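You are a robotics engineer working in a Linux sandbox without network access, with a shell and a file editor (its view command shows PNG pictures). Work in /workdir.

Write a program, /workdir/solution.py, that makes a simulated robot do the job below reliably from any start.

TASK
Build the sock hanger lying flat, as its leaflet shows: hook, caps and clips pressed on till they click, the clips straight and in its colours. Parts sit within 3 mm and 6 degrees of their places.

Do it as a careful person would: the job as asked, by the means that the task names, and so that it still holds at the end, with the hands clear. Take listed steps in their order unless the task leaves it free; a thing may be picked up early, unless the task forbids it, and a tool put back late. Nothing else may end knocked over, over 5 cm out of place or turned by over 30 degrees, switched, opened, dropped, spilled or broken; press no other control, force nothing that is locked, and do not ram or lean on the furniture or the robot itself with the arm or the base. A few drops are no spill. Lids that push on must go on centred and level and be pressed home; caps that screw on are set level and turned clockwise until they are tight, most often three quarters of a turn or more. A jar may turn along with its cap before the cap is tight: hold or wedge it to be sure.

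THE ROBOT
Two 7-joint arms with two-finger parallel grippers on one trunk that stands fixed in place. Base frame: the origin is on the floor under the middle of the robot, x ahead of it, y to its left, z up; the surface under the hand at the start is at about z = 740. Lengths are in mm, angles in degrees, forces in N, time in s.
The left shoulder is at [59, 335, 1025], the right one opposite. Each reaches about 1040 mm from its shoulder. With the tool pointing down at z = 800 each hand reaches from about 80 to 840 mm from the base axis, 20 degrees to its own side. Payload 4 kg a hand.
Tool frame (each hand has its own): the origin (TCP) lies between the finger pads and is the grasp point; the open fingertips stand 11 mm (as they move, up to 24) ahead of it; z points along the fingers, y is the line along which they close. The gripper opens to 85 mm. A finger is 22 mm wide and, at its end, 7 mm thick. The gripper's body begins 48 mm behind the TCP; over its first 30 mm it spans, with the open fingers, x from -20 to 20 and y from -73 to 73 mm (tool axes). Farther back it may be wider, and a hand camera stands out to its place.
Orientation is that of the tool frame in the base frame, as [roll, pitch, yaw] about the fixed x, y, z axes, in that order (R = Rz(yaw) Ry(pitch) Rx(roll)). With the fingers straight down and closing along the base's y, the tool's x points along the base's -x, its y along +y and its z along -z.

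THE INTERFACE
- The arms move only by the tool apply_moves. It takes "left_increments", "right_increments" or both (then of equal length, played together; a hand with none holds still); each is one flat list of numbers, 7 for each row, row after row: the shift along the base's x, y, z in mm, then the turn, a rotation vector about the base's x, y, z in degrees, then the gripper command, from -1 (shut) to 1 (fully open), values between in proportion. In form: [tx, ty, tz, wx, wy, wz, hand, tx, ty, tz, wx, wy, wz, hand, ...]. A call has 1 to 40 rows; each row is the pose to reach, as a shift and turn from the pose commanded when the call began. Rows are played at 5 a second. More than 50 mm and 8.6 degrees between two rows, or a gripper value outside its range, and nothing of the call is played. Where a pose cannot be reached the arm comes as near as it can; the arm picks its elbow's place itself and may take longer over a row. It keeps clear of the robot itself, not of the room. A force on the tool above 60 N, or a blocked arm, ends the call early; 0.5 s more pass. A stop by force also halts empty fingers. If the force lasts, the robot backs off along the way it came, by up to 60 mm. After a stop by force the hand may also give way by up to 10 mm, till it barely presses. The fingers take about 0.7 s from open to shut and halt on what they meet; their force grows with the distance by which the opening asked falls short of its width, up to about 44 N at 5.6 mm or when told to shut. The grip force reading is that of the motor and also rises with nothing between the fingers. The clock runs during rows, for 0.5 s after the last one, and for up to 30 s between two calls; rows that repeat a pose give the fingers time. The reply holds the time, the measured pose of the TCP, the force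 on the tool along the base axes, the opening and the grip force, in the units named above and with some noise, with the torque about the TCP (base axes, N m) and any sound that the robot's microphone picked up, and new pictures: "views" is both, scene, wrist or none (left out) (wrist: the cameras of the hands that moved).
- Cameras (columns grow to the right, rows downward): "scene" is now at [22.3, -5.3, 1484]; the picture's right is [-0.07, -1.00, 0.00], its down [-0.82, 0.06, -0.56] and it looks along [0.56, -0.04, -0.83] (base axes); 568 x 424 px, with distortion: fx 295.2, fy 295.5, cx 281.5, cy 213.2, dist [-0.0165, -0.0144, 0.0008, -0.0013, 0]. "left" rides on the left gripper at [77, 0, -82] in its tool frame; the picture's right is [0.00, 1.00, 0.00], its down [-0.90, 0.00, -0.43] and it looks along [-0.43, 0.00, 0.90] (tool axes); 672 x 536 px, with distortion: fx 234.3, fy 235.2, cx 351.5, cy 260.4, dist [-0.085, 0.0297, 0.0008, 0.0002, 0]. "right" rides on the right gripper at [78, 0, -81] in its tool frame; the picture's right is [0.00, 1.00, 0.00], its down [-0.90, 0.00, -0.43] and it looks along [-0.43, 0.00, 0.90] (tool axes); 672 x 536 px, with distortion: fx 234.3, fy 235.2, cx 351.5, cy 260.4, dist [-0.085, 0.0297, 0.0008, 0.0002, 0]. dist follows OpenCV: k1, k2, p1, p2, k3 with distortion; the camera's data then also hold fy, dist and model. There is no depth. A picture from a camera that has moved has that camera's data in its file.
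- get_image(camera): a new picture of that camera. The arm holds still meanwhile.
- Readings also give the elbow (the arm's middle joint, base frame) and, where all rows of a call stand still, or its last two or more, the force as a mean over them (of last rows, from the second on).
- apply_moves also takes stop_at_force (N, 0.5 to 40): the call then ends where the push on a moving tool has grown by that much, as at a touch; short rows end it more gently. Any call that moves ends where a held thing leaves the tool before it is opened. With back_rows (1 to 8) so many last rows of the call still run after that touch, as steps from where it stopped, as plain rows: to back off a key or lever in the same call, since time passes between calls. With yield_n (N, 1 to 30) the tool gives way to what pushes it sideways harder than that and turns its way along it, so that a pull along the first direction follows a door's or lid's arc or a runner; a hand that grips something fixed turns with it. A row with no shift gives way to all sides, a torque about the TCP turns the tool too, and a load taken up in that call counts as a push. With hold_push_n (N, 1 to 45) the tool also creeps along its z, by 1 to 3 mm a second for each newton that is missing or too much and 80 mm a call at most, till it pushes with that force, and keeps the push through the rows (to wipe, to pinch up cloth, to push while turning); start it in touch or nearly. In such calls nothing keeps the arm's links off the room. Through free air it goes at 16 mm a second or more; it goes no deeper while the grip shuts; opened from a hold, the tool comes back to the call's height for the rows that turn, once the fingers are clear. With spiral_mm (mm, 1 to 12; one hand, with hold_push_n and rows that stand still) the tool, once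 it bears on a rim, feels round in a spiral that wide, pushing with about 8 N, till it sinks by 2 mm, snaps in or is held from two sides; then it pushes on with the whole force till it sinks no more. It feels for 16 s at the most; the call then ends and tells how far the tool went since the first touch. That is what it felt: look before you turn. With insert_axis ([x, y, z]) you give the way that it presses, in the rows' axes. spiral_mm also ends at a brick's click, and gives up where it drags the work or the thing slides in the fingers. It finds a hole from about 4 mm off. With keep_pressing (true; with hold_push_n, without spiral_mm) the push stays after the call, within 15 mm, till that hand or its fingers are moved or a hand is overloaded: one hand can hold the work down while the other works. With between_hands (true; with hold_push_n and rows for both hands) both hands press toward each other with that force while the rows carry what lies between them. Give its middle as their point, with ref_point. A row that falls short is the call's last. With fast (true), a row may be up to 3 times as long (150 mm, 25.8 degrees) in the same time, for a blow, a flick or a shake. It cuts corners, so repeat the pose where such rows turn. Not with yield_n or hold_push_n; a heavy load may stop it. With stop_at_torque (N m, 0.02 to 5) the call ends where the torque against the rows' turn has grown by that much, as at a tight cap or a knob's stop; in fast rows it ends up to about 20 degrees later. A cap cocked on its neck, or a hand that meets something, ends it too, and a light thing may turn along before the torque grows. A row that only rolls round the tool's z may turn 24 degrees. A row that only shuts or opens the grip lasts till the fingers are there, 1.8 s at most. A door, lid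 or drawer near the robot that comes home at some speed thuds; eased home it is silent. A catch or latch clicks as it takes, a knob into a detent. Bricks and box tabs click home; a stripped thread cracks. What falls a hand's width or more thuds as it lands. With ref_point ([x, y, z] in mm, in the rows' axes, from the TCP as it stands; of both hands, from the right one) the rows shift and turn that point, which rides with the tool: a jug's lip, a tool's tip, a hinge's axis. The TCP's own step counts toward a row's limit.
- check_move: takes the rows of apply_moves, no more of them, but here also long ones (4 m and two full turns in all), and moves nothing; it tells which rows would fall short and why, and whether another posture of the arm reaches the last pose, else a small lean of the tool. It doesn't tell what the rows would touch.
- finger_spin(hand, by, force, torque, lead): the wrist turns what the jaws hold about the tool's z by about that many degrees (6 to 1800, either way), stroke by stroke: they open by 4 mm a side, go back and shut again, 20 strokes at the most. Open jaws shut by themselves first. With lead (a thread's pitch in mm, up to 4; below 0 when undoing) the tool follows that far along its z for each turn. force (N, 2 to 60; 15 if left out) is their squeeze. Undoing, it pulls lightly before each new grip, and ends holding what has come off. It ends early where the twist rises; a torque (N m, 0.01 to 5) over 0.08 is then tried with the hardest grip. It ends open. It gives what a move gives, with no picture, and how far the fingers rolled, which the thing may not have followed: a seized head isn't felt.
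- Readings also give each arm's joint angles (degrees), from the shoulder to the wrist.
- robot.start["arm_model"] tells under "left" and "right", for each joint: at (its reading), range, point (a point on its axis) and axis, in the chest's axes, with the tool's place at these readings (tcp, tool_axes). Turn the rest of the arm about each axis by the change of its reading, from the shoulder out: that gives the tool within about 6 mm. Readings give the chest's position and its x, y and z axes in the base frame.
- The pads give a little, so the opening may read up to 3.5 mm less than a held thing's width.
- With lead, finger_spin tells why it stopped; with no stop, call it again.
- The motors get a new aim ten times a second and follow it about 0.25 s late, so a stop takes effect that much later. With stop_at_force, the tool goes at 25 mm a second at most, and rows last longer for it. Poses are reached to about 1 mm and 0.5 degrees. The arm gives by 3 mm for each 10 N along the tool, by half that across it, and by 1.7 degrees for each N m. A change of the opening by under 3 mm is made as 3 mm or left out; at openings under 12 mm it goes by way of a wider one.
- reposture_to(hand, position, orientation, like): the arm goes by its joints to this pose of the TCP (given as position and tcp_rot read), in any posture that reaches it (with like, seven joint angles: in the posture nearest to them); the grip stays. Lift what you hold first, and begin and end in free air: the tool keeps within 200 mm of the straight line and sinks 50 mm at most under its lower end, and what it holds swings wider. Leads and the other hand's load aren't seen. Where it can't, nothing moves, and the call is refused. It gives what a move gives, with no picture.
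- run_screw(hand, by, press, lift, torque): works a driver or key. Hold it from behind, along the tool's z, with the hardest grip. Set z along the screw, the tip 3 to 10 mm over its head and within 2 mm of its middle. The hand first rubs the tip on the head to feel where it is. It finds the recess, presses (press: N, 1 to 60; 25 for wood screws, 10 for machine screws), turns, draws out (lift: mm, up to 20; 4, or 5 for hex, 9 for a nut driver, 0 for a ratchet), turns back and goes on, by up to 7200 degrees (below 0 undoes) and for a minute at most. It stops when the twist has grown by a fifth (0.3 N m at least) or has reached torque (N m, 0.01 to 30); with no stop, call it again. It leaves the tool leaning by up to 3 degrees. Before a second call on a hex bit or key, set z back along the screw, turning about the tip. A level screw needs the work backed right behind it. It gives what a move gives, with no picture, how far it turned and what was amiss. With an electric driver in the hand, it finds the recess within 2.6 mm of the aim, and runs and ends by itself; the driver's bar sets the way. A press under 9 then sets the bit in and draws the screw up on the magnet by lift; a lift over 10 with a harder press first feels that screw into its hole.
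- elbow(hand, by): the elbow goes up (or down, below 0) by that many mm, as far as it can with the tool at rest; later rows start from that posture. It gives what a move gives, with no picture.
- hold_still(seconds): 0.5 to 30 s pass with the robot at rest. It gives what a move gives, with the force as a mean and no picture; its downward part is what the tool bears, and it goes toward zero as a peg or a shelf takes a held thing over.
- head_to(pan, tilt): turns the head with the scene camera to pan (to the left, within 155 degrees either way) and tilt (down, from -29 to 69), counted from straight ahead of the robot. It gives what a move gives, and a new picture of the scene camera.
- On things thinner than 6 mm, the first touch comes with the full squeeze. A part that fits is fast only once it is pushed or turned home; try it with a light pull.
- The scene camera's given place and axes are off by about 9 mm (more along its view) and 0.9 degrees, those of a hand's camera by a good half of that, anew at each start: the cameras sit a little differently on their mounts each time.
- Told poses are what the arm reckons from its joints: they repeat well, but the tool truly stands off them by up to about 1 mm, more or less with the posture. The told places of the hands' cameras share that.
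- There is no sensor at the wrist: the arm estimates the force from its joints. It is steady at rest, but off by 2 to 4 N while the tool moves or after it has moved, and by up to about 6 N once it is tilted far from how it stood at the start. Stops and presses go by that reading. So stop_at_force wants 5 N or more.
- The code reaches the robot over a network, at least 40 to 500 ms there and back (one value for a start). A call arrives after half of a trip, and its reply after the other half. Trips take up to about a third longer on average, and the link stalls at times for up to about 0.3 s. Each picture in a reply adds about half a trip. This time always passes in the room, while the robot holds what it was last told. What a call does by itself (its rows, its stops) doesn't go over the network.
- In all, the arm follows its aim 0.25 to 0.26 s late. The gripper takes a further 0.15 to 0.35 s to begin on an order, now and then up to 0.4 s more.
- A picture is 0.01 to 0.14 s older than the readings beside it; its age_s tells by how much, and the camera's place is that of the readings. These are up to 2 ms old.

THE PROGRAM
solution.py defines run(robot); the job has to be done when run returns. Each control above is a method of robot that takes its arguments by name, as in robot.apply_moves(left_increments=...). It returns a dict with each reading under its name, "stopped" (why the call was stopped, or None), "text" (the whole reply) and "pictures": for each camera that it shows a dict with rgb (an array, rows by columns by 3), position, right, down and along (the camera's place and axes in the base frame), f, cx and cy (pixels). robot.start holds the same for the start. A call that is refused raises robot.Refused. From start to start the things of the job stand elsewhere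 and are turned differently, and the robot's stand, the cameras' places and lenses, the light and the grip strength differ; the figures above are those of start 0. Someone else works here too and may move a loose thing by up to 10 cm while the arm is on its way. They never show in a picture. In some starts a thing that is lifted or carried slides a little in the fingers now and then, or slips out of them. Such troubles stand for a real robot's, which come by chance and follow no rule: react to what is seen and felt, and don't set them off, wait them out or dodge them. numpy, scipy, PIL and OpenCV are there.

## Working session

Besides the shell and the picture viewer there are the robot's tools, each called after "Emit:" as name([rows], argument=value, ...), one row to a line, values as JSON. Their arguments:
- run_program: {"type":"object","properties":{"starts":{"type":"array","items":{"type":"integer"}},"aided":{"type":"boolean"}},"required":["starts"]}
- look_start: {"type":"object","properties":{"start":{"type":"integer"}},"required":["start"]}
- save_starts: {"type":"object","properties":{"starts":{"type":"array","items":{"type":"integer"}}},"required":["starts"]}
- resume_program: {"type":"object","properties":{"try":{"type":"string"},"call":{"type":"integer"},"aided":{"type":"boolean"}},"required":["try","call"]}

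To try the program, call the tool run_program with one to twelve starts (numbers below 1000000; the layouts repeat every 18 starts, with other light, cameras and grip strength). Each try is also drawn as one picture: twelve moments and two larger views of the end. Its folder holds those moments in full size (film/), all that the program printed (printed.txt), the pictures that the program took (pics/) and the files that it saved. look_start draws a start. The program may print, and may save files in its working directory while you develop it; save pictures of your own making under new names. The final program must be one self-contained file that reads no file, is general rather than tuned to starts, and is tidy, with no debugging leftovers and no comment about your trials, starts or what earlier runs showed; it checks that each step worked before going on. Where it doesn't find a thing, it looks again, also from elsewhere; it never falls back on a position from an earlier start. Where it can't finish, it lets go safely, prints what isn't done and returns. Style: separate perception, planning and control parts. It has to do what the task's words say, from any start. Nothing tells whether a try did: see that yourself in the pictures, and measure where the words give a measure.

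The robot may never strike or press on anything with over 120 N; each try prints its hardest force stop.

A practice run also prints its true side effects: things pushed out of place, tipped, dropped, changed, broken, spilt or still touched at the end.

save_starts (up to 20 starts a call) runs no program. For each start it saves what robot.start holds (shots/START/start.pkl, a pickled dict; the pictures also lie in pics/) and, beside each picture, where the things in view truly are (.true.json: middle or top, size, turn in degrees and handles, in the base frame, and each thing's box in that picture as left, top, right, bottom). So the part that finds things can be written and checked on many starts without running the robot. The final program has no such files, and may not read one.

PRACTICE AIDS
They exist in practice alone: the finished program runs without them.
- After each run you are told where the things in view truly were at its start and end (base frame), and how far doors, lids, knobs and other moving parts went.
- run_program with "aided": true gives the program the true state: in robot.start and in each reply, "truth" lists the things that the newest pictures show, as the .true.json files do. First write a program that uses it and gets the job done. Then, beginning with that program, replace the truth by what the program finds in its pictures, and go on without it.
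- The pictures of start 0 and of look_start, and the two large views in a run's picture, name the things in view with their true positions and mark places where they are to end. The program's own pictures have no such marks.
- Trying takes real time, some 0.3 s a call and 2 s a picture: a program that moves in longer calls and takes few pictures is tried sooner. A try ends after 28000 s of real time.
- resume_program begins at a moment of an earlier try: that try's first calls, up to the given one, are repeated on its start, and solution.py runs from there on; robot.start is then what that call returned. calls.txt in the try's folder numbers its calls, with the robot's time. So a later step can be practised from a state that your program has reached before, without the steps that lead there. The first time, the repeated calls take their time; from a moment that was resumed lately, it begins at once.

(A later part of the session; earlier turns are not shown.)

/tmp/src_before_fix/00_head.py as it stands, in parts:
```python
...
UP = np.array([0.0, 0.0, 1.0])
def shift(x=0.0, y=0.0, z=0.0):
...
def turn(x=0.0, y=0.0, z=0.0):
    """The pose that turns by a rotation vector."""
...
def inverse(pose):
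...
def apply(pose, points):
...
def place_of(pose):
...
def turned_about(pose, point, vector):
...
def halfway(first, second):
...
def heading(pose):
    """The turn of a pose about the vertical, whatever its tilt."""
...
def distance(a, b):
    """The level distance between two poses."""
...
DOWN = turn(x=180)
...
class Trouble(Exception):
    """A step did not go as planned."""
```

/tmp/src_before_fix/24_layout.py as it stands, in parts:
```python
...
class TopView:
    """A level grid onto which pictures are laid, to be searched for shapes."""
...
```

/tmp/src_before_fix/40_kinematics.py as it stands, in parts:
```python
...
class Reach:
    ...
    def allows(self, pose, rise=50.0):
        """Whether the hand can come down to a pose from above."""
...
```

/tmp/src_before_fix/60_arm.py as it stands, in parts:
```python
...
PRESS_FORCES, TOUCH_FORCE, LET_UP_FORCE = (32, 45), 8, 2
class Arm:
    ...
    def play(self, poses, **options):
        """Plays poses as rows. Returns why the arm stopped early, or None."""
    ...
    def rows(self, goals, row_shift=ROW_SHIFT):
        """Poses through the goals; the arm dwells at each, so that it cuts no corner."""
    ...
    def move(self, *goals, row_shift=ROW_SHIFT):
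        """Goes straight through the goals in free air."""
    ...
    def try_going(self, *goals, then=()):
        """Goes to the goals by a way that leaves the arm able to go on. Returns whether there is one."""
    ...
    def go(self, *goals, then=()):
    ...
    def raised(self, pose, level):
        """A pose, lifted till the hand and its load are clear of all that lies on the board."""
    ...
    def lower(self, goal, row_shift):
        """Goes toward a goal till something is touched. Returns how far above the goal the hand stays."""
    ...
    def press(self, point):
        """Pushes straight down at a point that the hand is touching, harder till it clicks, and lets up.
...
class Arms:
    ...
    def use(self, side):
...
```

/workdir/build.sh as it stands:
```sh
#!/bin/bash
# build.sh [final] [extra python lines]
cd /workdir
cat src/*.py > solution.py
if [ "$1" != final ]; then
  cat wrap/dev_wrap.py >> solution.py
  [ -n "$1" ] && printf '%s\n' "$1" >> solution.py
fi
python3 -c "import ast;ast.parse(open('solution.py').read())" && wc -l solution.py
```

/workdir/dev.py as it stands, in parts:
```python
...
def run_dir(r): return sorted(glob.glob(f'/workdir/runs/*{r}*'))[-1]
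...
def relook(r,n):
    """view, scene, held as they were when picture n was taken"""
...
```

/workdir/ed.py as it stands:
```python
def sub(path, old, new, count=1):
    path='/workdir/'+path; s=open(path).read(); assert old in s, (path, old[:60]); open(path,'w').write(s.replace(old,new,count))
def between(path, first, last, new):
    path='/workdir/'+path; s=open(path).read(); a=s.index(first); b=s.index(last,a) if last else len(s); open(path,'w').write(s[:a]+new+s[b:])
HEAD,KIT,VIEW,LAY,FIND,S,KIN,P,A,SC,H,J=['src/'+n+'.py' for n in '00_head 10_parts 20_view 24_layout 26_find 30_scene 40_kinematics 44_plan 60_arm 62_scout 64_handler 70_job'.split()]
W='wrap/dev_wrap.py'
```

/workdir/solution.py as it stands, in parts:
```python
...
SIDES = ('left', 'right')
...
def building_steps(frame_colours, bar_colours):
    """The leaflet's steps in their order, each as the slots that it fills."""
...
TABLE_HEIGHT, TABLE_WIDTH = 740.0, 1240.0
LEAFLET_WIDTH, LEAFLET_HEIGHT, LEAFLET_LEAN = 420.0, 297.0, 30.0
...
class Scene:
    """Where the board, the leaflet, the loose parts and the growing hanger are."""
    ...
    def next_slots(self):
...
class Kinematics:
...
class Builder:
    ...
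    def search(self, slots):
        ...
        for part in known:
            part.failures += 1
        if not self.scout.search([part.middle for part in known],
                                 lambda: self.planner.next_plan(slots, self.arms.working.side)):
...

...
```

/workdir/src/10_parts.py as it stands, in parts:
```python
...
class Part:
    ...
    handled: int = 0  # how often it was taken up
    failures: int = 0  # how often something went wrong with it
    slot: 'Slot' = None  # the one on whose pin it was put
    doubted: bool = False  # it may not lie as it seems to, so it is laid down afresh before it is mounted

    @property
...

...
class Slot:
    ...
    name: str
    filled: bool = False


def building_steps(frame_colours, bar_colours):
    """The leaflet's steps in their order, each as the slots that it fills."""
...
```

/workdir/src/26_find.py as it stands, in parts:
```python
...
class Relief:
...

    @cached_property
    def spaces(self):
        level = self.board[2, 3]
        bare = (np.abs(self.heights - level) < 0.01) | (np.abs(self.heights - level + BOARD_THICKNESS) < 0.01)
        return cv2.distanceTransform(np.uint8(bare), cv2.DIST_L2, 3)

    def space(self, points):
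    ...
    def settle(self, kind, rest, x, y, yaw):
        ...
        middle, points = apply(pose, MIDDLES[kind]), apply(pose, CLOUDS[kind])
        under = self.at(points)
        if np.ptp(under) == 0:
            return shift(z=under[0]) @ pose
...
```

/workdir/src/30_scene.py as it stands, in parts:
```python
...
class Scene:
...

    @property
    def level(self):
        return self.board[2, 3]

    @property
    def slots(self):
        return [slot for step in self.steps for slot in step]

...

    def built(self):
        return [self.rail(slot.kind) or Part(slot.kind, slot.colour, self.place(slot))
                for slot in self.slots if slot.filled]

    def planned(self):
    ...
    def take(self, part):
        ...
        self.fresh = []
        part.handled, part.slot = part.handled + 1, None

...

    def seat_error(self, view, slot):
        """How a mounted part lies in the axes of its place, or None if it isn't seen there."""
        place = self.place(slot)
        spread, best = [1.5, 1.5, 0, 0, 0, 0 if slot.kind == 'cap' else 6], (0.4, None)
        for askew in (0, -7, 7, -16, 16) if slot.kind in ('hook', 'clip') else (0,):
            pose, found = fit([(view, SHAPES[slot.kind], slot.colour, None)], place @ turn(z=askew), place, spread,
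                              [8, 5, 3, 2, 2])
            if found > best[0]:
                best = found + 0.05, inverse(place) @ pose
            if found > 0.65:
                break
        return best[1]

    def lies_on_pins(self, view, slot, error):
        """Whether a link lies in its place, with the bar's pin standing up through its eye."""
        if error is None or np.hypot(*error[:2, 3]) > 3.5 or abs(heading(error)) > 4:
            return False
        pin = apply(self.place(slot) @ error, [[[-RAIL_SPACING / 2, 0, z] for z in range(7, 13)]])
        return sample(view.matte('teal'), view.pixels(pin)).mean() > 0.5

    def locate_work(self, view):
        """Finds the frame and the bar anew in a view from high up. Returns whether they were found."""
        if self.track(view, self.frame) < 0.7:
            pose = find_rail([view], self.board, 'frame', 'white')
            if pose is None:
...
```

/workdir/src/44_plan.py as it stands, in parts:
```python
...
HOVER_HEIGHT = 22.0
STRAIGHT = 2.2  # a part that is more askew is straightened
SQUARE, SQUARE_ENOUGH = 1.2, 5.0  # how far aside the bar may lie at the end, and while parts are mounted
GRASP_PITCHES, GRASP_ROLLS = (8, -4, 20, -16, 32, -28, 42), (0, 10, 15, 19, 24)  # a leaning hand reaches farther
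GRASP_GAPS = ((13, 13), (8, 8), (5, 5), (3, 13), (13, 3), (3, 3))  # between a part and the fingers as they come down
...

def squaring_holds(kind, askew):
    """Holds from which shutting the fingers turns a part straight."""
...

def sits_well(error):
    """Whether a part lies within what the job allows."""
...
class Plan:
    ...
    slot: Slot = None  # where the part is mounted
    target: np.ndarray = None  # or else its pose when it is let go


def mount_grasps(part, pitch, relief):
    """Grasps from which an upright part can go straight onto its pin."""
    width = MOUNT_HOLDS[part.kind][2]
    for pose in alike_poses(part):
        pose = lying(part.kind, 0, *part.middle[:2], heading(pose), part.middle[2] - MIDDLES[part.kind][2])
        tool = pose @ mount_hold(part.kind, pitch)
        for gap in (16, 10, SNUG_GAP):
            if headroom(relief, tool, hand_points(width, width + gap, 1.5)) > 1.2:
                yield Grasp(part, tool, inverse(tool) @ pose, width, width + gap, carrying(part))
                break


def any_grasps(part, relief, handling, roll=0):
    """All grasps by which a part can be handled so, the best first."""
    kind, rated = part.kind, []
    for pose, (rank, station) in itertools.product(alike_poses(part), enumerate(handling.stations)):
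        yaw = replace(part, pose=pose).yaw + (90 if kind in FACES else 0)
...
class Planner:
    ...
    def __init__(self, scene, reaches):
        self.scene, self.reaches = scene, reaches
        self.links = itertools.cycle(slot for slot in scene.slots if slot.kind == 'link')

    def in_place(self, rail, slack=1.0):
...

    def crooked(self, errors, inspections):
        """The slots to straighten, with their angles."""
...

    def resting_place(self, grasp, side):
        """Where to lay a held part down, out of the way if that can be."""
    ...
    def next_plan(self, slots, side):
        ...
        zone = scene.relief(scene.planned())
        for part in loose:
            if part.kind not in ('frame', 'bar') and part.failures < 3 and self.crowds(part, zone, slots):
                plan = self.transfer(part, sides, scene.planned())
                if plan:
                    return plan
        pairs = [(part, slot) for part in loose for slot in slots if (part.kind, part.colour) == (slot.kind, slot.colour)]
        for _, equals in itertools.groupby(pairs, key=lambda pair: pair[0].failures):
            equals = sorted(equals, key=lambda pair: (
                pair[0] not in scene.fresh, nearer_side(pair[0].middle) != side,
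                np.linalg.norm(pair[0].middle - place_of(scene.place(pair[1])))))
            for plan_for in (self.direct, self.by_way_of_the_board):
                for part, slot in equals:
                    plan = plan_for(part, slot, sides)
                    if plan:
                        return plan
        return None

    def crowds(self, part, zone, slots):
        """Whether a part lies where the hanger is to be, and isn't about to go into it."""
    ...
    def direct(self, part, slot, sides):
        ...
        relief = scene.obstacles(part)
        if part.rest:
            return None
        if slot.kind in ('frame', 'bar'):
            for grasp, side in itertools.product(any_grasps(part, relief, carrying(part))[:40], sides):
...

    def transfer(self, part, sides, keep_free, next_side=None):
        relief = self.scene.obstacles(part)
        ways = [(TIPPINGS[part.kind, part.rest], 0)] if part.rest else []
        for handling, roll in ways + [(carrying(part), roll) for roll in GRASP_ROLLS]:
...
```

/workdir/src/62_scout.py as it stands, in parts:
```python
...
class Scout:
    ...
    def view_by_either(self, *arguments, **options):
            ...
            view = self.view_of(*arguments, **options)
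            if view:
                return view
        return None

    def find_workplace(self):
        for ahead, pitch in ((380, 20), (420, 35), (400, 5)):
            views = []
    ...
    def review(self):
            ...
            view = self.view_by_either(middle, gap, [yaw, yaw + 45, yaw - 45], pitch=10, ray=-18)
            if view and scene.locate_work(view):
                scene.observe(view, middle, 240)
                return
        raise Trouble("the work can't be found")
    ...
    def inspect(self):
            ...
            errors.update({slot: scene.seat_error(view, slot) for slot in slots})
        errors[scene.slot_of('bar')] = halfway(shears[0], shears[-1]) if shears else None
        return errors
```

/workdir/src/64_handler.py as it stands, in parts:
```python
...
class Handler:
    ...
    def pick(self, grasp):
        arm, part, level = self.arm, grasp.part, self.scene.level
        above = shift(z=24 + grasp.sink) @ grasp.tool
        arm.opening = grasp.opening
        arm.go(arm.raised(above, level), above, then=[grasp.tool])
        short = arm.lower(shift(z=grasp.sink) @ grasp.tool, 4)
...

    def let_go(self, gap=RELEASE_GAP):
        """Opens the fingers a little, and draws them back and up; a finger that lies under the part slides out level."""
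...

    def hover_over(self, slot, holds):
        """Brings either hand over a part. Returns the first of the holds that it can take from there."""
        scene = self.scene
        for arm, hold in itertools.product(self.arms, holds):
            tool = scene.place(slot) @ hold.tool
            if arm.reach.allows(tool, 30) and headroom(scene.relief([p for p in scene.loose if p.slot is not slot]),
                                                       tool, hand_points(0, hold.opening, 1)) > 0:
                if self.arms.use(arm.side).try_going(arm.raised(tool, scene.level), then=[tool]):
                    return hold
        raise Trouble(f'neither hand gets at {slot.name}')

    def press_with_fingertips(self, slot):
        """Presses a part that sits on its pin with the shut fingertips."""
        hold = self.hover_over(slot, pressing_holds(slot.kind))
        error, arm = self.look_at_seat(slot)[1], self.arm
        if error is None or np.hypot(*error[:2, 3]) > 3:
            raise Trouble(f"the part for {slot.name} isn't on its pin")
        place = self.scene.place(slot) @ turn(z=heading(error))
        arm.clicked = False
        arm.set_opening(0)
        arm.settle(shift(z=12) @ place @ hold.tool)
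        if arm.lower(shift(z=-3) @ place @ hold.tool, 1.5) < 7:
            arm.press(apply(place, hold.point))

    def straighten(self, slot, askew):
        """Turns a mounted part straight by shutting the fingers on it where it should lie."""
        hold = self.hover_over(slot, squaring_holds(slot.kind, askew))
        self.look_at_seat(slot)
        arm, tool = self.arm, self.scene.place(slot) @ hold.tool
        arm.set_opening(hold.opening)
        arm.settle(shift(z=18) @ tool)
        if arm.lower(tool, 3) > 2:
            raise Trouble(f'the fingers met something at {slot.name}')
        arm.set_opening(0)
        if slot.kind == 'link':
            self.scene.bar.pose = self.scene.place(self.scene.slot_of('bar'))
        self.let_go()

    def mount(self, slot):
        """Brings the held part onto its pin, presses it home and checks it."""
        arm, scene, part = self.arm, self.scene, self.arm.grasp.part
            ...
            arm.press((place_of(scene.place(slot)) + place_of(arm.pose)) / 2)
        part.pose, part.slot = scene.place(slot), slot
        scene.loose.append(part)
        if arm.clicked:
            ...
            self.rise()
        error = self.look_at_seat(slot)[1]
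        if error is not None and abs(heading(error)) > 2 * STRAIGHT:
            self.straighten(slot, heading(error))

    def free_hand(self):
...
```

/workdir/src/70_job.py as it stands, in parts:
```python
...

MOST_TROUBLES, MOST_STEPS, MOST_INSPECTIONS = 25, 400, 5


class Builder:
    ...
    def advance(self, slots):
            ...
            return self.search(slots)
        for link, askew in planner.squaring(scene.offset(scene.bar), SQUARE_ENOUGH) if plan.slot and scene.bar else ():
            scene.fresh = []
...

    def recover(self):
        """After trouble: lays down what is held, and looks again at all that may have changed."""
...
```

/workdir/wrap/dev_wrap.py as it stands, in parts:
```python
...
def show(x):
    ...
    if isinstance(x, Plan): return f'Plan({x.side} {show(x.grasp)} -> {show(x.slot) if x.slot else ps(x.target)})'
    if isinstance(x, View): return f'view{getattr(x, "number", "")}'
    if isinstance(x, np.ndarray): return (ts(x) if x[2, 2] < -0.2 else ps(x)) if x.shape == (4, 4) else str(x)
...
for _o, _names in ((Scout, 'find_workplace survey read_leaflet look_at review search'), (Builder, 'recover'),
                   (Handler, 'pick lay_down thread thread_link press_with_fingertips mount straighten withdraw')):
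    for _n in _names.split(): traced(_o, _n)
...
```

View /workdir/v/a.png

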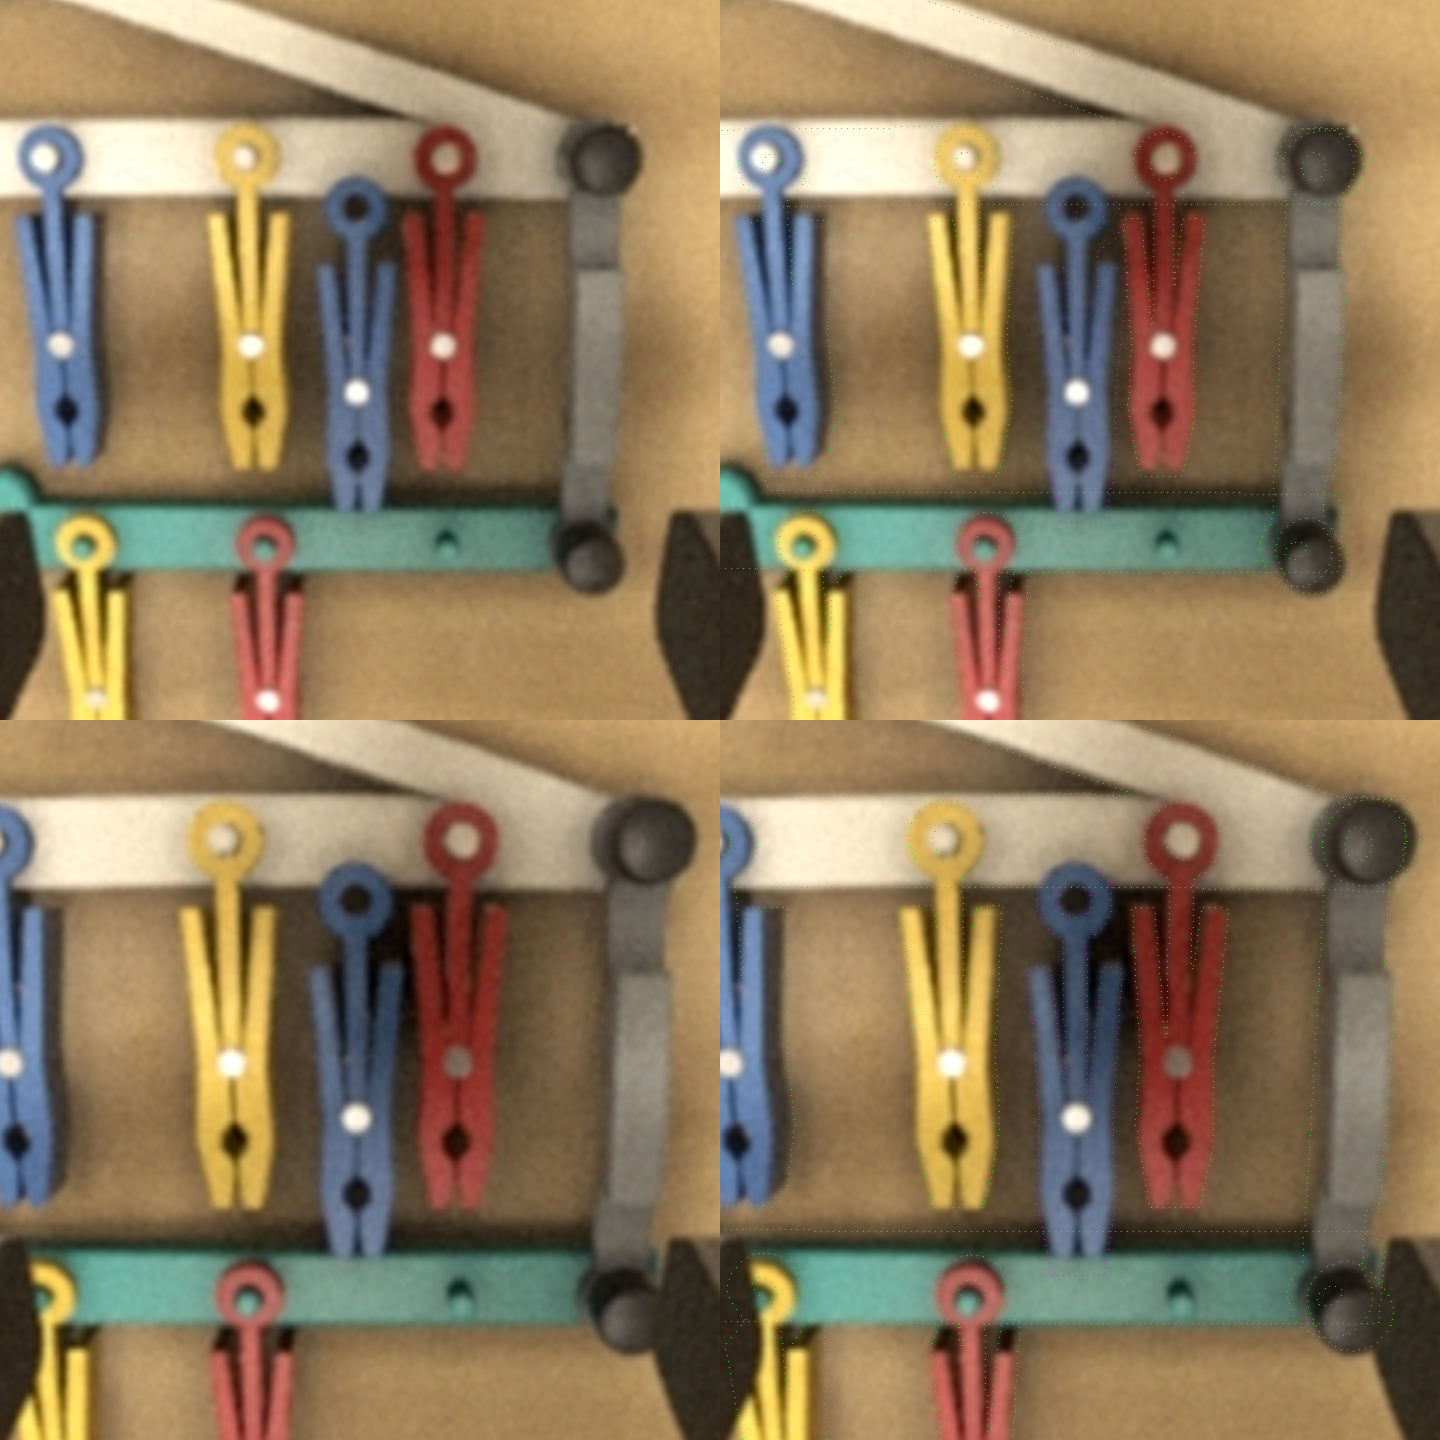

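```bash
cd /workdir && python3 - <<'E'
from ed import *
# ---- parts
sub(KIT,'''    failures: int = 0  # how often something went wrong with it
''','''    failures: int = 0  # how often something went wrong with it
    misses: int = 0  # how often the fingers failed to take it as it lies now
    nudges: int = 0  # how often it was slid along to make room for them
''')
sub(KIT,'''    filled: bool = False
''','''    filled: bool = False
    askew: float = 0.0  # by how much its hook or clip was seen to have swung about the pin
    turns: int = 0  # how often its part was straightened
''')
# ---- settle
sub(FIND,'''        under = self.at(points)
''','''        under = self.look_up(self.footing, middle + 0.9 * (points - middle))  # what barely overlaps an edge slips off
''')
sub(FIND,'''    @cached_property
    def spaces(self):''','''    @cached_property
    def footing(self):
        return cv2.erode(self.heights, np.ones((3, 3)))

    @cached_property
    def spaces(self):''')
# ---- scene
sub(S,'''    def built(self):
        return [self.rail(slot.kind) or Part(slot.kind, slot.colour, self.place(slot))
                for slot in self.slots if slot.filled]
''','''    def askew(self, slot):
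        """By how much a mounted part has swung about its pin. A link shows it by where the bar is."""
        if slot.kind != 'link' or not slot.filled:
            return slot.askew
        x, y, _ = apply(inverse(self.frame.pose) @ self.bar.pose, [0, slot.seat[1, 3], 0])
        return np.degrees(np.arctan2(slot.seat[1, 3] - y, -x))

    def swung(self, slot):
        """The pose in which a slot's part really lies."""
        pin = [RAIL_SPACING / 2 if slot.kind == 'link' else 0, 0, 0]
        return self.place(slot) @ turned_about(np.eye(4), pin, self.askew(slot) * UP)

    def built(self):
        return [self.rail(slot.kind) or Part(slot.kind, slot.colour, self.swung(slot), slot=slot)
                for slot in self.slots if slot.filled]
''')
between(S,'    def seat_error(self, view, slot):','    def lies_on_pins','''    def seat_error(self, view, slot):
        """How a mounted part lies in the axes of its place, or None if it isn't seen there."""
        place, swivels = self.place(slot), slot.kind in ('hook', 'clip')
        spread, best, error = [1.5, 1.5, 0, 0, 0, 0 if slot.kind == 'cap' else 6], 0.4, None
        for angle in sorted(range(-63, 64, 9), key=abs) if swivels else (0,):
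            start = self.swung(slot) @ turn(z=angle)
            pose, found = fit([(view, SHAPES[slot.kind], slot.colour, None)], start, start, spread, [8, 5, 3, 2, 2])
            if found > best and (angle == 0 or distance(pose, place) < 3):
                best, error = found + 0.05, inverse(place) @ pose
            if best > 0.7:
                break
        if swivels and error is not None:
            slot.askew = heading(error)
        return error

    def follow_work(self, view):
        """Brings up to date where the rails lie and how the parts on them have swung, as far as a view shows them."""
        for part in self.built():
            if part.kind in FACES:
                self.track(view, part)
            elif part.kind in ('hook', 'clip') and view.share(part) > 0.8:
                self.seat_error(view, part.slot)

''')
# ---- scout
sub(SC,'''        if view:
            self.scene.observe(view, point, radius)
        return view
''','''        if view:
            if self.scene.relief(self.scene.built()).space(np.asarray(point)) < 25:
                self.scene.follow_work(view)
            self.scene.observe(view, point, radius)
        return view
''')
sub(SC,'''            if view and scene.locate_work(view):
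''','''            if view and scene.locate_work(view):
                scene.follow_work(view)
''')
sub(SC,'''        errors[scene.slot_of('bar')] = halfway(shears[0], shears[-1]) if shears else None
        return errors''','''        if not shears:
            raise Trouble("the bar and the frame can't be seen together")
        bar = scene.slot_of('bar')
        errors[bar] = halfway(shears[0], shears[-1])
        scene.bar.pose = scene.place(bar) @ errors[bar]
        return errors''')
# ---- plan
sub(P,'''STRAIGHT = 2.2  # a part that is more askew is straightened
SQUARE, SQUARE_ENOUGH = 1.2, 5.0  # how far aside the bar may lie at the end, and while parts are mounted
''','''STRAIGHT = {'hook': 2.2, 'clip': 2.2, 'link': 0.75}  # a part that is more askew is straightened
MOST_MISSES, MOST_NUDGES, MOST_TURNS = 2, 5, 4  # for each part
''')
between(P,'def squaring_holds','def sits_well','''def squaring_holds(kind):
    """Holds by which a mounted part can be turned about its pin."""
    along, height, width = SQUARING_HOLDS[kind]
    return [hold for gap in (14, 8) for pitch in MOUNT_PITCHES for hold in (
        Hold(fingers_on((along, 0, height), pitch, width), width + gap),
        Hold(mount_hold(kind, pitch), MOUNT_HOLDS[kind][2] + gap))]


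''')
sub(P,'''    target: np.ndarray = None  # or else its pose when it is let go
''','''    target: np.ndarray = None  # or else its pose when it is let go

    @property
    def part(self):
        return self.grasp.part

    @property
    def tool(self):
        return self.grasp.tool


@dataclass
class Nudge:
    """A plan to slide a part along under the shut fingertips."""
    side: str
    part: Part
    tool: np.ndarray
    stroke: list  # the shifts through which it goes
''')
sub(P,'''        self.links = itertools.cycle(slot for slot in scene.slots if slot.kind == 'link')
''','')
between(P,'    def crooked(self, errors, inspections):','    def resting_place','''    def crooked(self, slack):
        """The slot whose part is to be straightened next, or None. Turning either link squares the bar."""
        scene = self.scene
        slots = [slot for slot in scene.slots if slot.filled and slot.kind in STRAIGHT and slot.turns < MOST_TURNS
                 and abs(scene.askew(slot)) > slack * STRAIGHT[slot.kind] and not scene.lacks('link')]
        return min(slots, key=lambda slot: slot.turns, default=None)

''')
between(P,'        for part in loose:\n            if part.kind not in (\'frame\'','    def crowds','''        for part in loose:
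            if part.kind not in FACES and part.failures < 6 and self.crowds(part, zone):
                plan = self.transfer(part, sides, scene.planned()) or self.nudge(part, sides)
                if plan:
                    return plan
        pairs = [(part, slot) for part in loose for slot in slots if part.name == f'{slot.colour} {slot.kind}']
        for _, equals in itertools.groupby(pairs, key=lambda pair: pair[0].failures):
            equals = sorted(equals, key=lambda pair: (
                pair[0] not in scene.fresh, nearer_side(pair[0].middle) != side,
                np.linalg.norm(pair[0].middle - place_of(scene.place(pair[1])))))
            for plan_for, (part, slot) in itertools.product((self.direct, self.by_way_of_the_board), equals):
                plan = plan_for(part, slot, sides)
                if plan:
                    return plan
        return next(filter(None, (self.nudge(part, sides) for part, _ in pairs)), None)

''')
sub(P,"def crowds(self, part, zone, slots):","def crowds(self, part, zone):")
sub(P,'''        if part.rest:
            return None
        if slot.kind in ('frame', 'bar'):''','''        if part.rest or part.hemmed_in:
            return None
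        if slot.kind in FACES:''')
sub(P,'''    def transfer(self, part, sides, keep_free, next_side=None):
        relief = self.scene.obstacles(part)
''','''    def nudge(self, part, sides):
        """A plan that makes room round a part: it slides to where there is more, or else shoves its neighbours aside."""
        if part.nudges >= MOST_NUDGES:
            return None
        relief, points = self.scene.obstacles(part), apply(part.pose, CLOUDS[part.kind])
        yaw = part.yaw + (90 if part.kind in FACES else 0)
        shifts = TopView((0, 0, 0), (24, 24), 4).points.reshape(-1, 3)
        ways = points[::7] + np.array([0, 0.3, 0.6, 1.0])[:, None, None, None] * shifts[:, None]
        room = np.minimum(relief.space(ways), 14).mean(2)
        gains = (room[1:] - room[0]).mean(0) - 1e3 * (~relief.on_table(ways[-1])).mean(1)
        across = apply(turn(z=yaw), [0, 15 + 2 * part.nudges, 0])
        stroke = [shifts[np.argmax(gains)]] if gains.max() > 1.5 else [across, -across, np.zeros(3)]
        stations = np.roll(STATIONS[part.kind], part.nudges + 1, 0)
        for station, (flip, pitch), side in itertools.product(stations, either_way((0, 12, 24, -12, 36)), sides):
            x, y, _ = apply(part.pose, [*station, MIDDLES[part.kind][2]])
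            top = points[np.hypot(*(points[:, :2] - (x, y)).T) < 12, 2].max()
            tool = fingers_on((x, y, top), pitch, 0, yaw + flip)
            if all(headroom(relief, shift(*step) @ tool, hand_points(0, 0)) > -1
                   and self.reaches[side].allows(shift(*step) @ tool) for step in [np.zeros(3), *stroke]):
                return Nudge(side, part, tool, stroke)
        return None

    def transfer(self, part, sides, keep_free, next_side=None):
        if part.hemmed_in:
            return None
        relief = self.scene.obstacles(part)
''')
sub(P,"MOST_MISSES, MOST_NUDGES, MOST_TURNS = 2, 5, 4  # for each part\n","MOST_NUDGES, MOST_TURNS = 5, 4  # for each part\n")
sub(KIT,'''    @property
    def name(self):''','''    @property
    def hemmed_in(self):
        """Whether the fingers have shown that they don't get at it as it lies."""
        return self.misses % 3 == 2

    @property
    def name(self):''')
# ---- handler
between(H,'    def hover_over(self, slot, holds):','    def mount(self','''    def hover_over(self, slot, holds):
        """Brings either hand over a part. Returns the first of the holds that it can take from there."""
        scene = self.scene
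        relief = scene.relief([part for part in scene.others(None) if part.slot is not slot])
        for hold, arm in itertools.product(holds, self.arms):
            tool, straight = scene.swung(slot) @ hold.tool, scene.place(slot) @ hold.tool
            if headroom(relief, tool, hand_points(hold.opening, hold.opening, 1)) > 0 and arm.reach.allows(tool, 30):
                if self.arms.use(arm.side).try_going(arm.raised(tool, scene.level), then=[tool, straight]):
                    return hold
        raise Trouble(f'neither hand gets at {slot.name}')

    def press_with_fingertips(self, slot):
        """Presses a part that sits on its pin with the shut fingertips."""
        hold = self.hover_over(slot, pressing_holds(slot.kind))
        error, arm = self.look_at_seat(slot)[1], self.arm
        if error is None or np.hypot(*error[:2, 3]) > 3:
            raise Trouble(f"the part for {slot.name} isn't on its pin")
        place = self.scene.swung(slot)
        arm.clicked = False
        arm.set_opening(0)
        arm.settle(shift(z=12) @ place @ hold.tool)
        if arm.lower(shift(z=-3) @ place @ hold.tool, 1.5) < 7:
            arm.press(apply(place, hold.point))

    def straighten(self, slot):
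        """Grips a mounted part as it lies, and turns it straight."""
        scene, slot.turns = self.scene, slot.turns + 1
        hold = self.hover_over(slot, squaring_holds(slot.kind))
        self.look_at_seat(slot)
        arm, tool = self.arm, scene.swung(slot) @ hold.tool
        arm.set_opening(hold.opening)
        arm.settle(shift(z=18) @ tool)
        if arm.lower(tool, 3) > 2:
            raise Trouble(f'the fingers met something at {slot.name}')
        arm.set_opening(0)
        arm.move(scene.place(slot) @ hold.tool, row_shift=3)
        slot.askew, scene.fresh = 0.0, []
        if slot.kind == 'link':
            scene.bar.pose = scene.place(scene.slot_of('bar'))
        self.let_go()

''')
sub(H,'''        error = self.look_at_seat(slot)[1]
        if error is not None and abs(heading(error)) > 2 * STRAIGHT:
            self.straighten(slot, heading(error))
''','''        self.look_at_seat(slot)
''')
sub(H,'''        part.pose, part.slot = scene.place(slot), slot
''','''        part.pose, part.slot, slot.askew = scene.place(slot), slot, 0.0
''')
sub(H,'''    def let_go(self, gap''','''    def nudge(self, plan):
        """Slides a part along under the shut fingertips."""
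        arm, part, above = self.arm, plan.part, shift(z=14) @ plan.tool
        part.nudges, part.misses, self.scene.fresh = part.nudges + 1, 0, []
        arm.opening = 0
        arm.go(arm.raised(above, self.scene.level), above, then=[plan.tool])
        if arm.lower(shift(z=-12) @ plan.tool, 2) > 1:
            arm.play(arm.rows([arm.pose] + [shift(*step) @ arm.pose for step in plan.stroke], 4), hold_push_n=TOUCH_FORCE)
            part.pose = shift(*plan.stroke[-1]) @ part.pose
        self.rise()

    def let_go(self, gap''')
sub(H,'''        above = shift(z=24 + grasp.sink) @ grasp.tool
''','''        above = shift(z=24 + grasp.sink) @ grasp.tool
        part.misses += 1
''')
sub(S,"part.handled, part.slot = part.handled + 1, None","part.handled, part.misses, part.slot = part.handled + 1, 0, None")
# ---- job
between(J,'        for link, askew in planner.squaring','    def recover','''        crooked = planner.crooked(BUILDING_SLACK)
        if crooked and isinstance(plan, Plan) and plan.slot:
            return self.handler.straighten(crooked)
        self.part = plan.part
        if plan.side != self.arms.working.side or self.part not in scene.fresh:
            self.arms.use(plan.side)
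            return self.scout.look_at(self.part, heading(plan.tool @ DOWN))
        if isinstance(plan, Nudge):
            return self.handler.nudge(plan)
        self.handler.pick(plan.grasp)
        return self.handler.mount(plan.slot) if plan.slot else self.handler.lay_down(plan.target)

    def touch_up(self):
        """Inspects the built hanger and straightens what needs it. Returns whether nothing more is to be done."""
        self.errors = self.scout.inspect()
        slack, self.inspections = 1 + 0.3 * self.inspections, self.inspections + 1
        if self.inspections >= MOST_INSPECTIONS or not self.planner.crooked(slack):
            return True
        while crooked := self.planner.crooked(slack):
            self.handler.straighten(crooked)
        return False

''')
sub(J,"MOST_TROUBLES, MOST_STEPS, MOST_INSPECTIONS = 25, 400, 5\n","MOST_TROUBLES, MOST_STEPS, MOST_INSPECTIONS = 25, 250, 5\nBUILDING_SLACK = 4.0  # till the hanger is complete, its parts may lie so many times more askew\n")
sub(W,"'pick lay_down thread","'pick nudge lay_down thread")
sub(W,"    if isinstance(x, View)","    if isinstance(x, Nudge): return f'Nudge({x.side} {show(x.part)} tool{ts(x.tool)} {show(x.stroke)})'\n    if isinstance(x, View)")
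E
sed -i 's/> straighten|/> straighten|> nudge|/' sm; cat t_sim.py; sed -n 555,562p runs/025_start35/calls.txt | cut -c1-200; grep -n "get_image" runs/025_start35/calls.txt | head -3 | cut -c1-200; wc -l runs/025_start35/calls.txt; cat ex
```

```text
from dev import *
def ps(pose): return f'[{pose[0,3]:.0f} {pose[1,3]:.0f} {pose[2,3]:.1f} h{heading(pose):.0f}]'
def ts(pose):
    y = heading(pose @ DOWN); r = rotation_vector(turn(z=-y) @ pose @ DOWN)
    return f'[{pose[0,3]:.0f} {pose[1,3]:.0f} {pose[2,3]:.1f} y{y:.0f} p{-r[1]:.0f} r{r[0]:.0f}]'
def load(s):
    parts,st=pickle.load(open(f'data/scene{s}.pkl','rb')); B,rim,L=LAY[s]
    sc=Scene(B,rim,parts[0][2]); sc.leaflet=L
    sc.steps=building_steps('red yellow blue blue yellow red'.split(),'blue red yellow yellow red blue'.split())
    sc.loose+=[Part(*p) for p in parts[1:]]
    for p in sc.loose:
        if p.kind=='link' and p.rest==2: p.pose=turned_about(p.pose,p.middle,180*UP)@turn(x=222); p.rest=1
        if len(sys.argv)>2 and p.kind in ('link','hook','clip'): r=len(RESTS[p.kind])-1; p.pose,p.rest=sc.relief([]).settle(p.kind,r,*p.middle[:2],p.yaw),r
    R={side:Reach(Kinematics(st,side),side) for side in SIDES}
    for a,b in (SIDES,SIDES[::-1]): R[a].set_room(middle=B[1,3],half_width=TABLE_WIDTH/2-10,leaflet=L,leaflet_width=LEAFLET_WIDTH+20)
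    for a,b in (SIDES,SIDES[::-1]): R[a].set_room(other_hand=place_of(R[b].parking)+[30,0,0])
    return sc,R
def sim(s,verbose=True):
    sc,R=load(s); pl=Planner(sc,R); side='right'; n=0; tr=0; T=0; sw=0
    while (slots:=sc.next_slots()) and n<90:
        done=False
        for part,slot in itertools.product(sc.loose,slots):
            if part.kind==slot.kind in('frame','bar') and pl.in_place(part): sc.fill(slot,part); done=True; break
        if done: continue
        t0=time.time(); plan=pl.next_plan(slots,side); n+=1; T+=time.time()-t0
        if plan is None: print(s,'NO PLAN',[x.name for x in slots],[(p.name,p.rest,ps(p.pose)) for p in sc.loose if p.kind==slots[0].kind]); return
        sw+=side!=plan.side; side=plan.side; g=plan.grasp; p=g.part
        if verbose: print(f'{time.time()-t0:.1f}s',side[0],p.name,f'r{p.rest} t{p.tilt:.0f}',ps(p.pose),ts(g.tool),f'w{g.width:.0f}/{g.opening:.0f}','->',plan.slot.name if plan.slot else ps(plan.target)+ts(plan.target@inverse(g.grip)))
        sc.take(p)
        if plan.slot: p.pose=sc.place(plan.slot); sc.fill(plan.slot,p)
        else:
            tr+=1; p.pose,p.rest=g.handling.landing(p.kind,plan.target,sc.level),g.handling.rest; sc.loose.append(p); sc.passed_on=p; sc.fresh=[p]
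    print(s,'done' if not slots else 'STUCK',n,'plans',tr,'transfers',sw,'switches',f'{T:.0f}s',flush=True)
if __name__=='__main__':
    ss=eval(sys.argv[1])
    for s in ss: sim(s,len(ss)<2)
555 1046.1 s apply_moves
556 1046.4 s get_image
557 1050.2 s apply_moves
558 1053.6 s apply_moves
559 1053.8 s get_image
560 1056.7 s apply_moves
561 1059.0 s apply_moves
562 1060.5 s apply_moves
3:3 7.1 s get_image
6:6 14.1 s get_image
9:9 18.3 s get_image
684 runs/025_start35/calls.txt
#!/bin/bash
./lg $1 g "TEST|RESULT|TROUBLE|Trace|> pick" | sed -E 's/ s0\.[0-9]+ tool\[[-0-9. ]*/ [/; s/> pick G\(//; s/\.[0-9]//g' | awk '/RESULT/{sub(/^[0-9]+:RESULT [a-z]+ [a-z]+/," =>"); printf "%s",$0; next}{printf "\n%s",$0}' | cut -c1-170
```

```bash
cd /workdir && python3 - <<'E'
from ed import *
sub(KIT,"return self.misses % 3 == 2","return self.misses >= 2")
sub(J,'''            part.failures += 1
        if not self.scout.search''','''            part.failures, part.misses = part.failures + 1, 0
        if not self.scout.search''')
E
cat > rs.py <<'E'
"""rs.py RUN CALL [extra] : solution.py that takes up the state of the last picture up to CALL"""
import sys,pickle,glob,base64,subprocess
d=sorted(glob.glob(f'runs/*{sys.argv[1]}*'))[-1]; call=int(sys.argv[2]); L=pickle.load(open(d+'/looks.pkl','rb'))
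looks=[l for l in L['looks'] if l['n']<=call+1]
state=dict(start={k:L['start'][k] for k in ('arm_model','chest position')},scene=looks[-1]['scene'],side=looks[-1]['side'],
  cams={s:[(l['mount'],l['cast']) for l in looks if l['side']==s][-1] for s in ('left','right')})
subprocess.run(['./build.sh','MOST_TROUBLES = 8; MOST_STEPS = 60'])
open('solution.py','a').write(f"STATE = pickle.loads(__import__('base64').b64decode({base64.b64encode(pickle.dumps(state))!r}))\n"+open('wrap/resume.py').read()+(open(sys.argv[3]).read() if len(sys.argv)>3 else ''))
E
cat > wrap/resume.py <<'E'
_kin = Kinematics.__init__
Kinematics.__init__ = lambda self, start, side: _kin(self, STATE['start'], side)
def explore(self):
    S = STATE['scene']; sc = self.scene = Scene(S['board'], S['rim'], S['frame']); sc.leaflet = S['leaflet']
    sc.loose = [sc.frame if q[0] == 'frame' else Part(*q) for q in S['loose']]
    cs = [c for c, _ in S['slots']]; sc.steps = building_steps(cs[-12:-6], cs[-6:])
    for s, (c, fl) in zip(sc.slots, S['slots']): s.filled = fl
    if S['bar'] is not None: sc.bar = Part('bar', 'teal', S['bar'])
    self.arms.set_room(middle=sc.board[1, 3], half_width=TABLE_WIDTH / 2 - 10, leaflet=sc.leaflet, leaflet_width=LEAFLET_WIDTH + 20)
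    for arm, other in itertools.permutations(self.arms):
        arm.reach.set_room(other_hand=place_of(other.reach.parking) + [30, 0, 0])
        arm.camera.mount, arm.camera.cast = STATE['cams'][arm.side]; arm.camera.calibrated = True
    self.arms.working = self.arms.both[STATE['side']]
Scout.explore = explore
E
cat > t_tmp.py <<'E'
from t_sim import *
v,sc,held=relook('025_start35',570)
st=pickle.load(open(run_dir('025_start35')+'/looks.pkl','rb'))['start']
R={side:Reach(Kinematics(st,side),side) for side in SIDES}
t0=time.time(); sc.follow_work(v); print(time.time()-t0,[round(sc.askew(s),1) for s in sc.slots if s.filled])
sc.observe(v,sc.loose[0].middle,110); print([(p.name,p.rest,ps(p.pose),p.tilt,p.score) for p in sc.loose])
pl=Planner(sc,R); t0=time.time(); plan=pl.next_plan(sc.next_slots(),'right'); print(time.time()-t0,type(plan).__name__,ts(plan.tool),getattr(plan,'stroke',0))
for s in sc.slots: s.filled=True
sc.loose=[]; sc.bar.pose=sc.place(sc.slot_of('bar'))
for s in sc.slots:
    rel=sc.relief([p for p in sc.others(None) if p.slot is not s])
    hr=lambda hs:[round(headroom(rel,sc.swung(s)@h.tool,hand_points(h.opening,h.opening,1)),1) for h in hs]
    if s.kind in STRAIGHT: print(s.name,'sq',hr(squaring_holds(s.kind))[:6])
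    if s.kind in('hook','clip','cap'): print(s.name,'pr',hr(pressing_holds(s.kind)))
E
python3 t_tmp.py
```

```text
0.26047825813293457 [0.0, np.float64(0.3), 0.0, np.float64(1.6), np.float64(1.6), 0.0, 0.0, 0.0, 0.0, np.float64(1.0), np.float64(0.6), np.float64(0.2), np.float64(0.7), np.float64(0.2), np.float64(0.2), 0.0, 0.0, 0.0, 0.0, np.float64(-0.6)]
[('blue clip', 0, '[637 -57 749.0 h0]', np.float64(0.0), np.float32(0.8192185))]
0.36612725257873535 Nudge [579 -57 786.6 y0 p0 r-0] [array([-0.01, 15.  ,  0.  ]), array([  0.01, -15.  ,  -0.  ]), array([0., 0., 0.])]
the hook sq [6.9, -2.3, 6.6, -2.5, 7.1, -2.2]
the hook pr [3.7, 3.6, 3.4]
the left link sq [12.7, 12.7, 12.6, 12.6, 12.9, 12.9]
the right link sq [12.7, 12.7, 12.6, 12.6, 12.9, 12.9]
the frame's left cap pr [3.9, 5.0, 5.3, 5.9]
the frame's right cap pr [3.9, 5.0, 5.3, 4.7]
the bar's left cap pr [3.9, 5.0, 5.3, 5.9]
the bar's right cap pr [3.9, 5.0, 5.3, 4.7]
the frame's clip 1 sq [4.4, -1.7, 4.3, 1.4, 4.6, -4.9]
the frame's clip 1 pr [3.8, 3.9, 3.8]
the frame's clip 2 sq [4.4, -1.7, 4.3, 3.1, 4.6, -4.9]
the frame's clip 2 pr [3.8, 3.9, 3.8]
the frame's clip 3 sq [4.4, 3.3, 4.3, 3.1, 4.6, 3.5]
the frame's clip 3 pr [3.8, 3.9, 3.8]
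the frame's clip 4 sq [4.4, 3.3, 4.3, 3.1, 4.6, 3.5]
the frame's clip 4 pr [3.8, 3.9, 3.8]
the frame's clip 5 sq [4.4, 3.3, 4.3, 3.1, 4.6, 3.5]
the frame's clip 5 pr [3.8, 3.9, 3.8]
the frame's clip 6 sq [4.4, -1.7, 4.3, 3.1, 4.6, -4.9]
the frame's clip 6 pr [3.8, 3.9, 3.8]
the bar's clip 1 sq [4.4, -1.7, 4.3, 3.1, 4.6, -4.9]
the bar's clip 1 pr [3.8, 3.9, 3.8]
the bar's clip 2 sq [4.4, -1.7, 4.3, 3.1, 4.6, -4.9]
the bar's clip 2 pr [3.8, 3.9, 3.8]
the bar's clip 3 sq [4.4, 3.3, 4.3, 3.1, 4.6, 3.5]
the bar's clip 3 pr [3.8, 3.9, 3.8]
the bar's clip 4 sq [4.4, 3.3, 4.3, 3.1, 4.6, 3.5]
the bar's clip 4 pr [3.8, 3.9, 3.8]
the bar's clip 5 sq [4.4, 3.3, 4.3, 3.1, 4.6, 3.5]
the bar's clip 5 pr [3.8, 3.9, 3.8]
the bar's clip 6 sq [4.4, -1.7, 4.3, 3.1, 4.6, -4.9]
the bar's clip 6 pr [3.8, 3.9, 3.8]
```

```bash
cd /workdir && python3 rs.py 025_start35 559
```

```text
2658 solution.py
```

Emit:
resume_program(try="025_start35", call=559, aided=true)

```text
start 35: the program ran to its end; ended at 2047 s after 557 calls; force stops 0; side effects: none; picture: runs/026_start35/film.png
truly, at the start (base frame, mm): white hanger frame middle [665.0, 35.0, 760.0], turned -90.0 degrees; teal hanger bar middle [497.0, 11.0, 760.0], turned -105.0 degrees; grey hanger link middle [806.0, 415.0, 753.0], turned -106.0 degrees; grey hanger link middle [898.0, -227.0, 746.0], turned -121.0 degrees; teal hanger hook middle [725.0, -382.0, 756.0], turned 91.0 degrees; black press cap middle [769.0, 259.0, 755.0], turned -116.0 degrees; black press cap middle [804.0, 337.0, 746.0], turned -173.0 degrees; black press cap middle [707.0, -196.0, 755.0], turned -119.0 degrees; black press cap middle [799.0, -57.0, 746.0], turned -121.0 degrees; red hanger clip middle [497.0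, 290.0, 756.0], turned 169.0 degrees; yellow hanger clip middle [475.0, -248.0, 756.0], turned -101.0 degrees; blue hanger clip middle [593.0, 173.0, 756.0], turned -163.0 degrees; blue hanger clip middle [580.0, -404.0, 756.0], turned 155.0 degrees; yellow hanger clip middle [419.0, -348.0, 749.0], turned -101.0 degrees; red hanger clip middle [597.0, 333.0, 756.0], turned 164.0 degrees; blue hanger clip middle [597.0, -20.0, 756.0], turned 17.0 degrees
truly, at the end (base frame, mm): white hanger frame middle [678.0, 26.0, 760.0], turned -89.0 degrees; teal hanger bar middle [561.0, 36.0, 761.0], turned -89.0 degrees; grey hanger link middle [603.0, 181.0, 766.0], turned 83.0 degrees; grey hanger link middle [607.0, -120.0, 766.0], turned -96.0 degrees; teal hanger hook middle [736.0, 26.0, 756.0], turned -89.0 degrees; black press cap middle [651.0, 175.0, 770.0], turned -116.0 degrees; black press cap middle [555.0, 186.0, 770.0], turned -172.0 degrees; black press cap middle [655.0, -125.0, 770.0], turned -118.0 degrees; black press cap middle [558.0, -114.0, 770.0], turned -121.0 degrees; red hanger clip middle [620.0, -90.0, 756.0], turned -89.0 degrees; yellow hanger clip middle [523.0, 13.0, 756.0], turned -90.0 degrees; blue hanger clip middle [610.0, -62.0, 756.0], turned -91.0 degrees; blue hanger clip middle [619.0, 48.0, 756.0], turned -90.0 degrees; yellow hanger clip middle [523.0, 59.0, 756.0], turned -90.0 degrees; red hanger clip middle [618.0, 140.0, 756.0], turned -89.0 degrees; blue hanger clip middle [619.0, 2.0, 756.0], turned -89.0 degrees
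Trouble: no blue clip can be found and taken
Trouble: no blue clip can be found and taken
Trouble: no blue clip can be found and taken
Trouble: no blue clip can be found and taken
Trouble: no blue clip can be found and taken
Trouble: no blue clip can be found and taken
Trouble: no blue clip can be found and taken
Trouble: no blue clip can be found and taken
Trouble: no blue clip can be found and taken
Stopped: too much went wrong
Not done: the bar's clip 6
```

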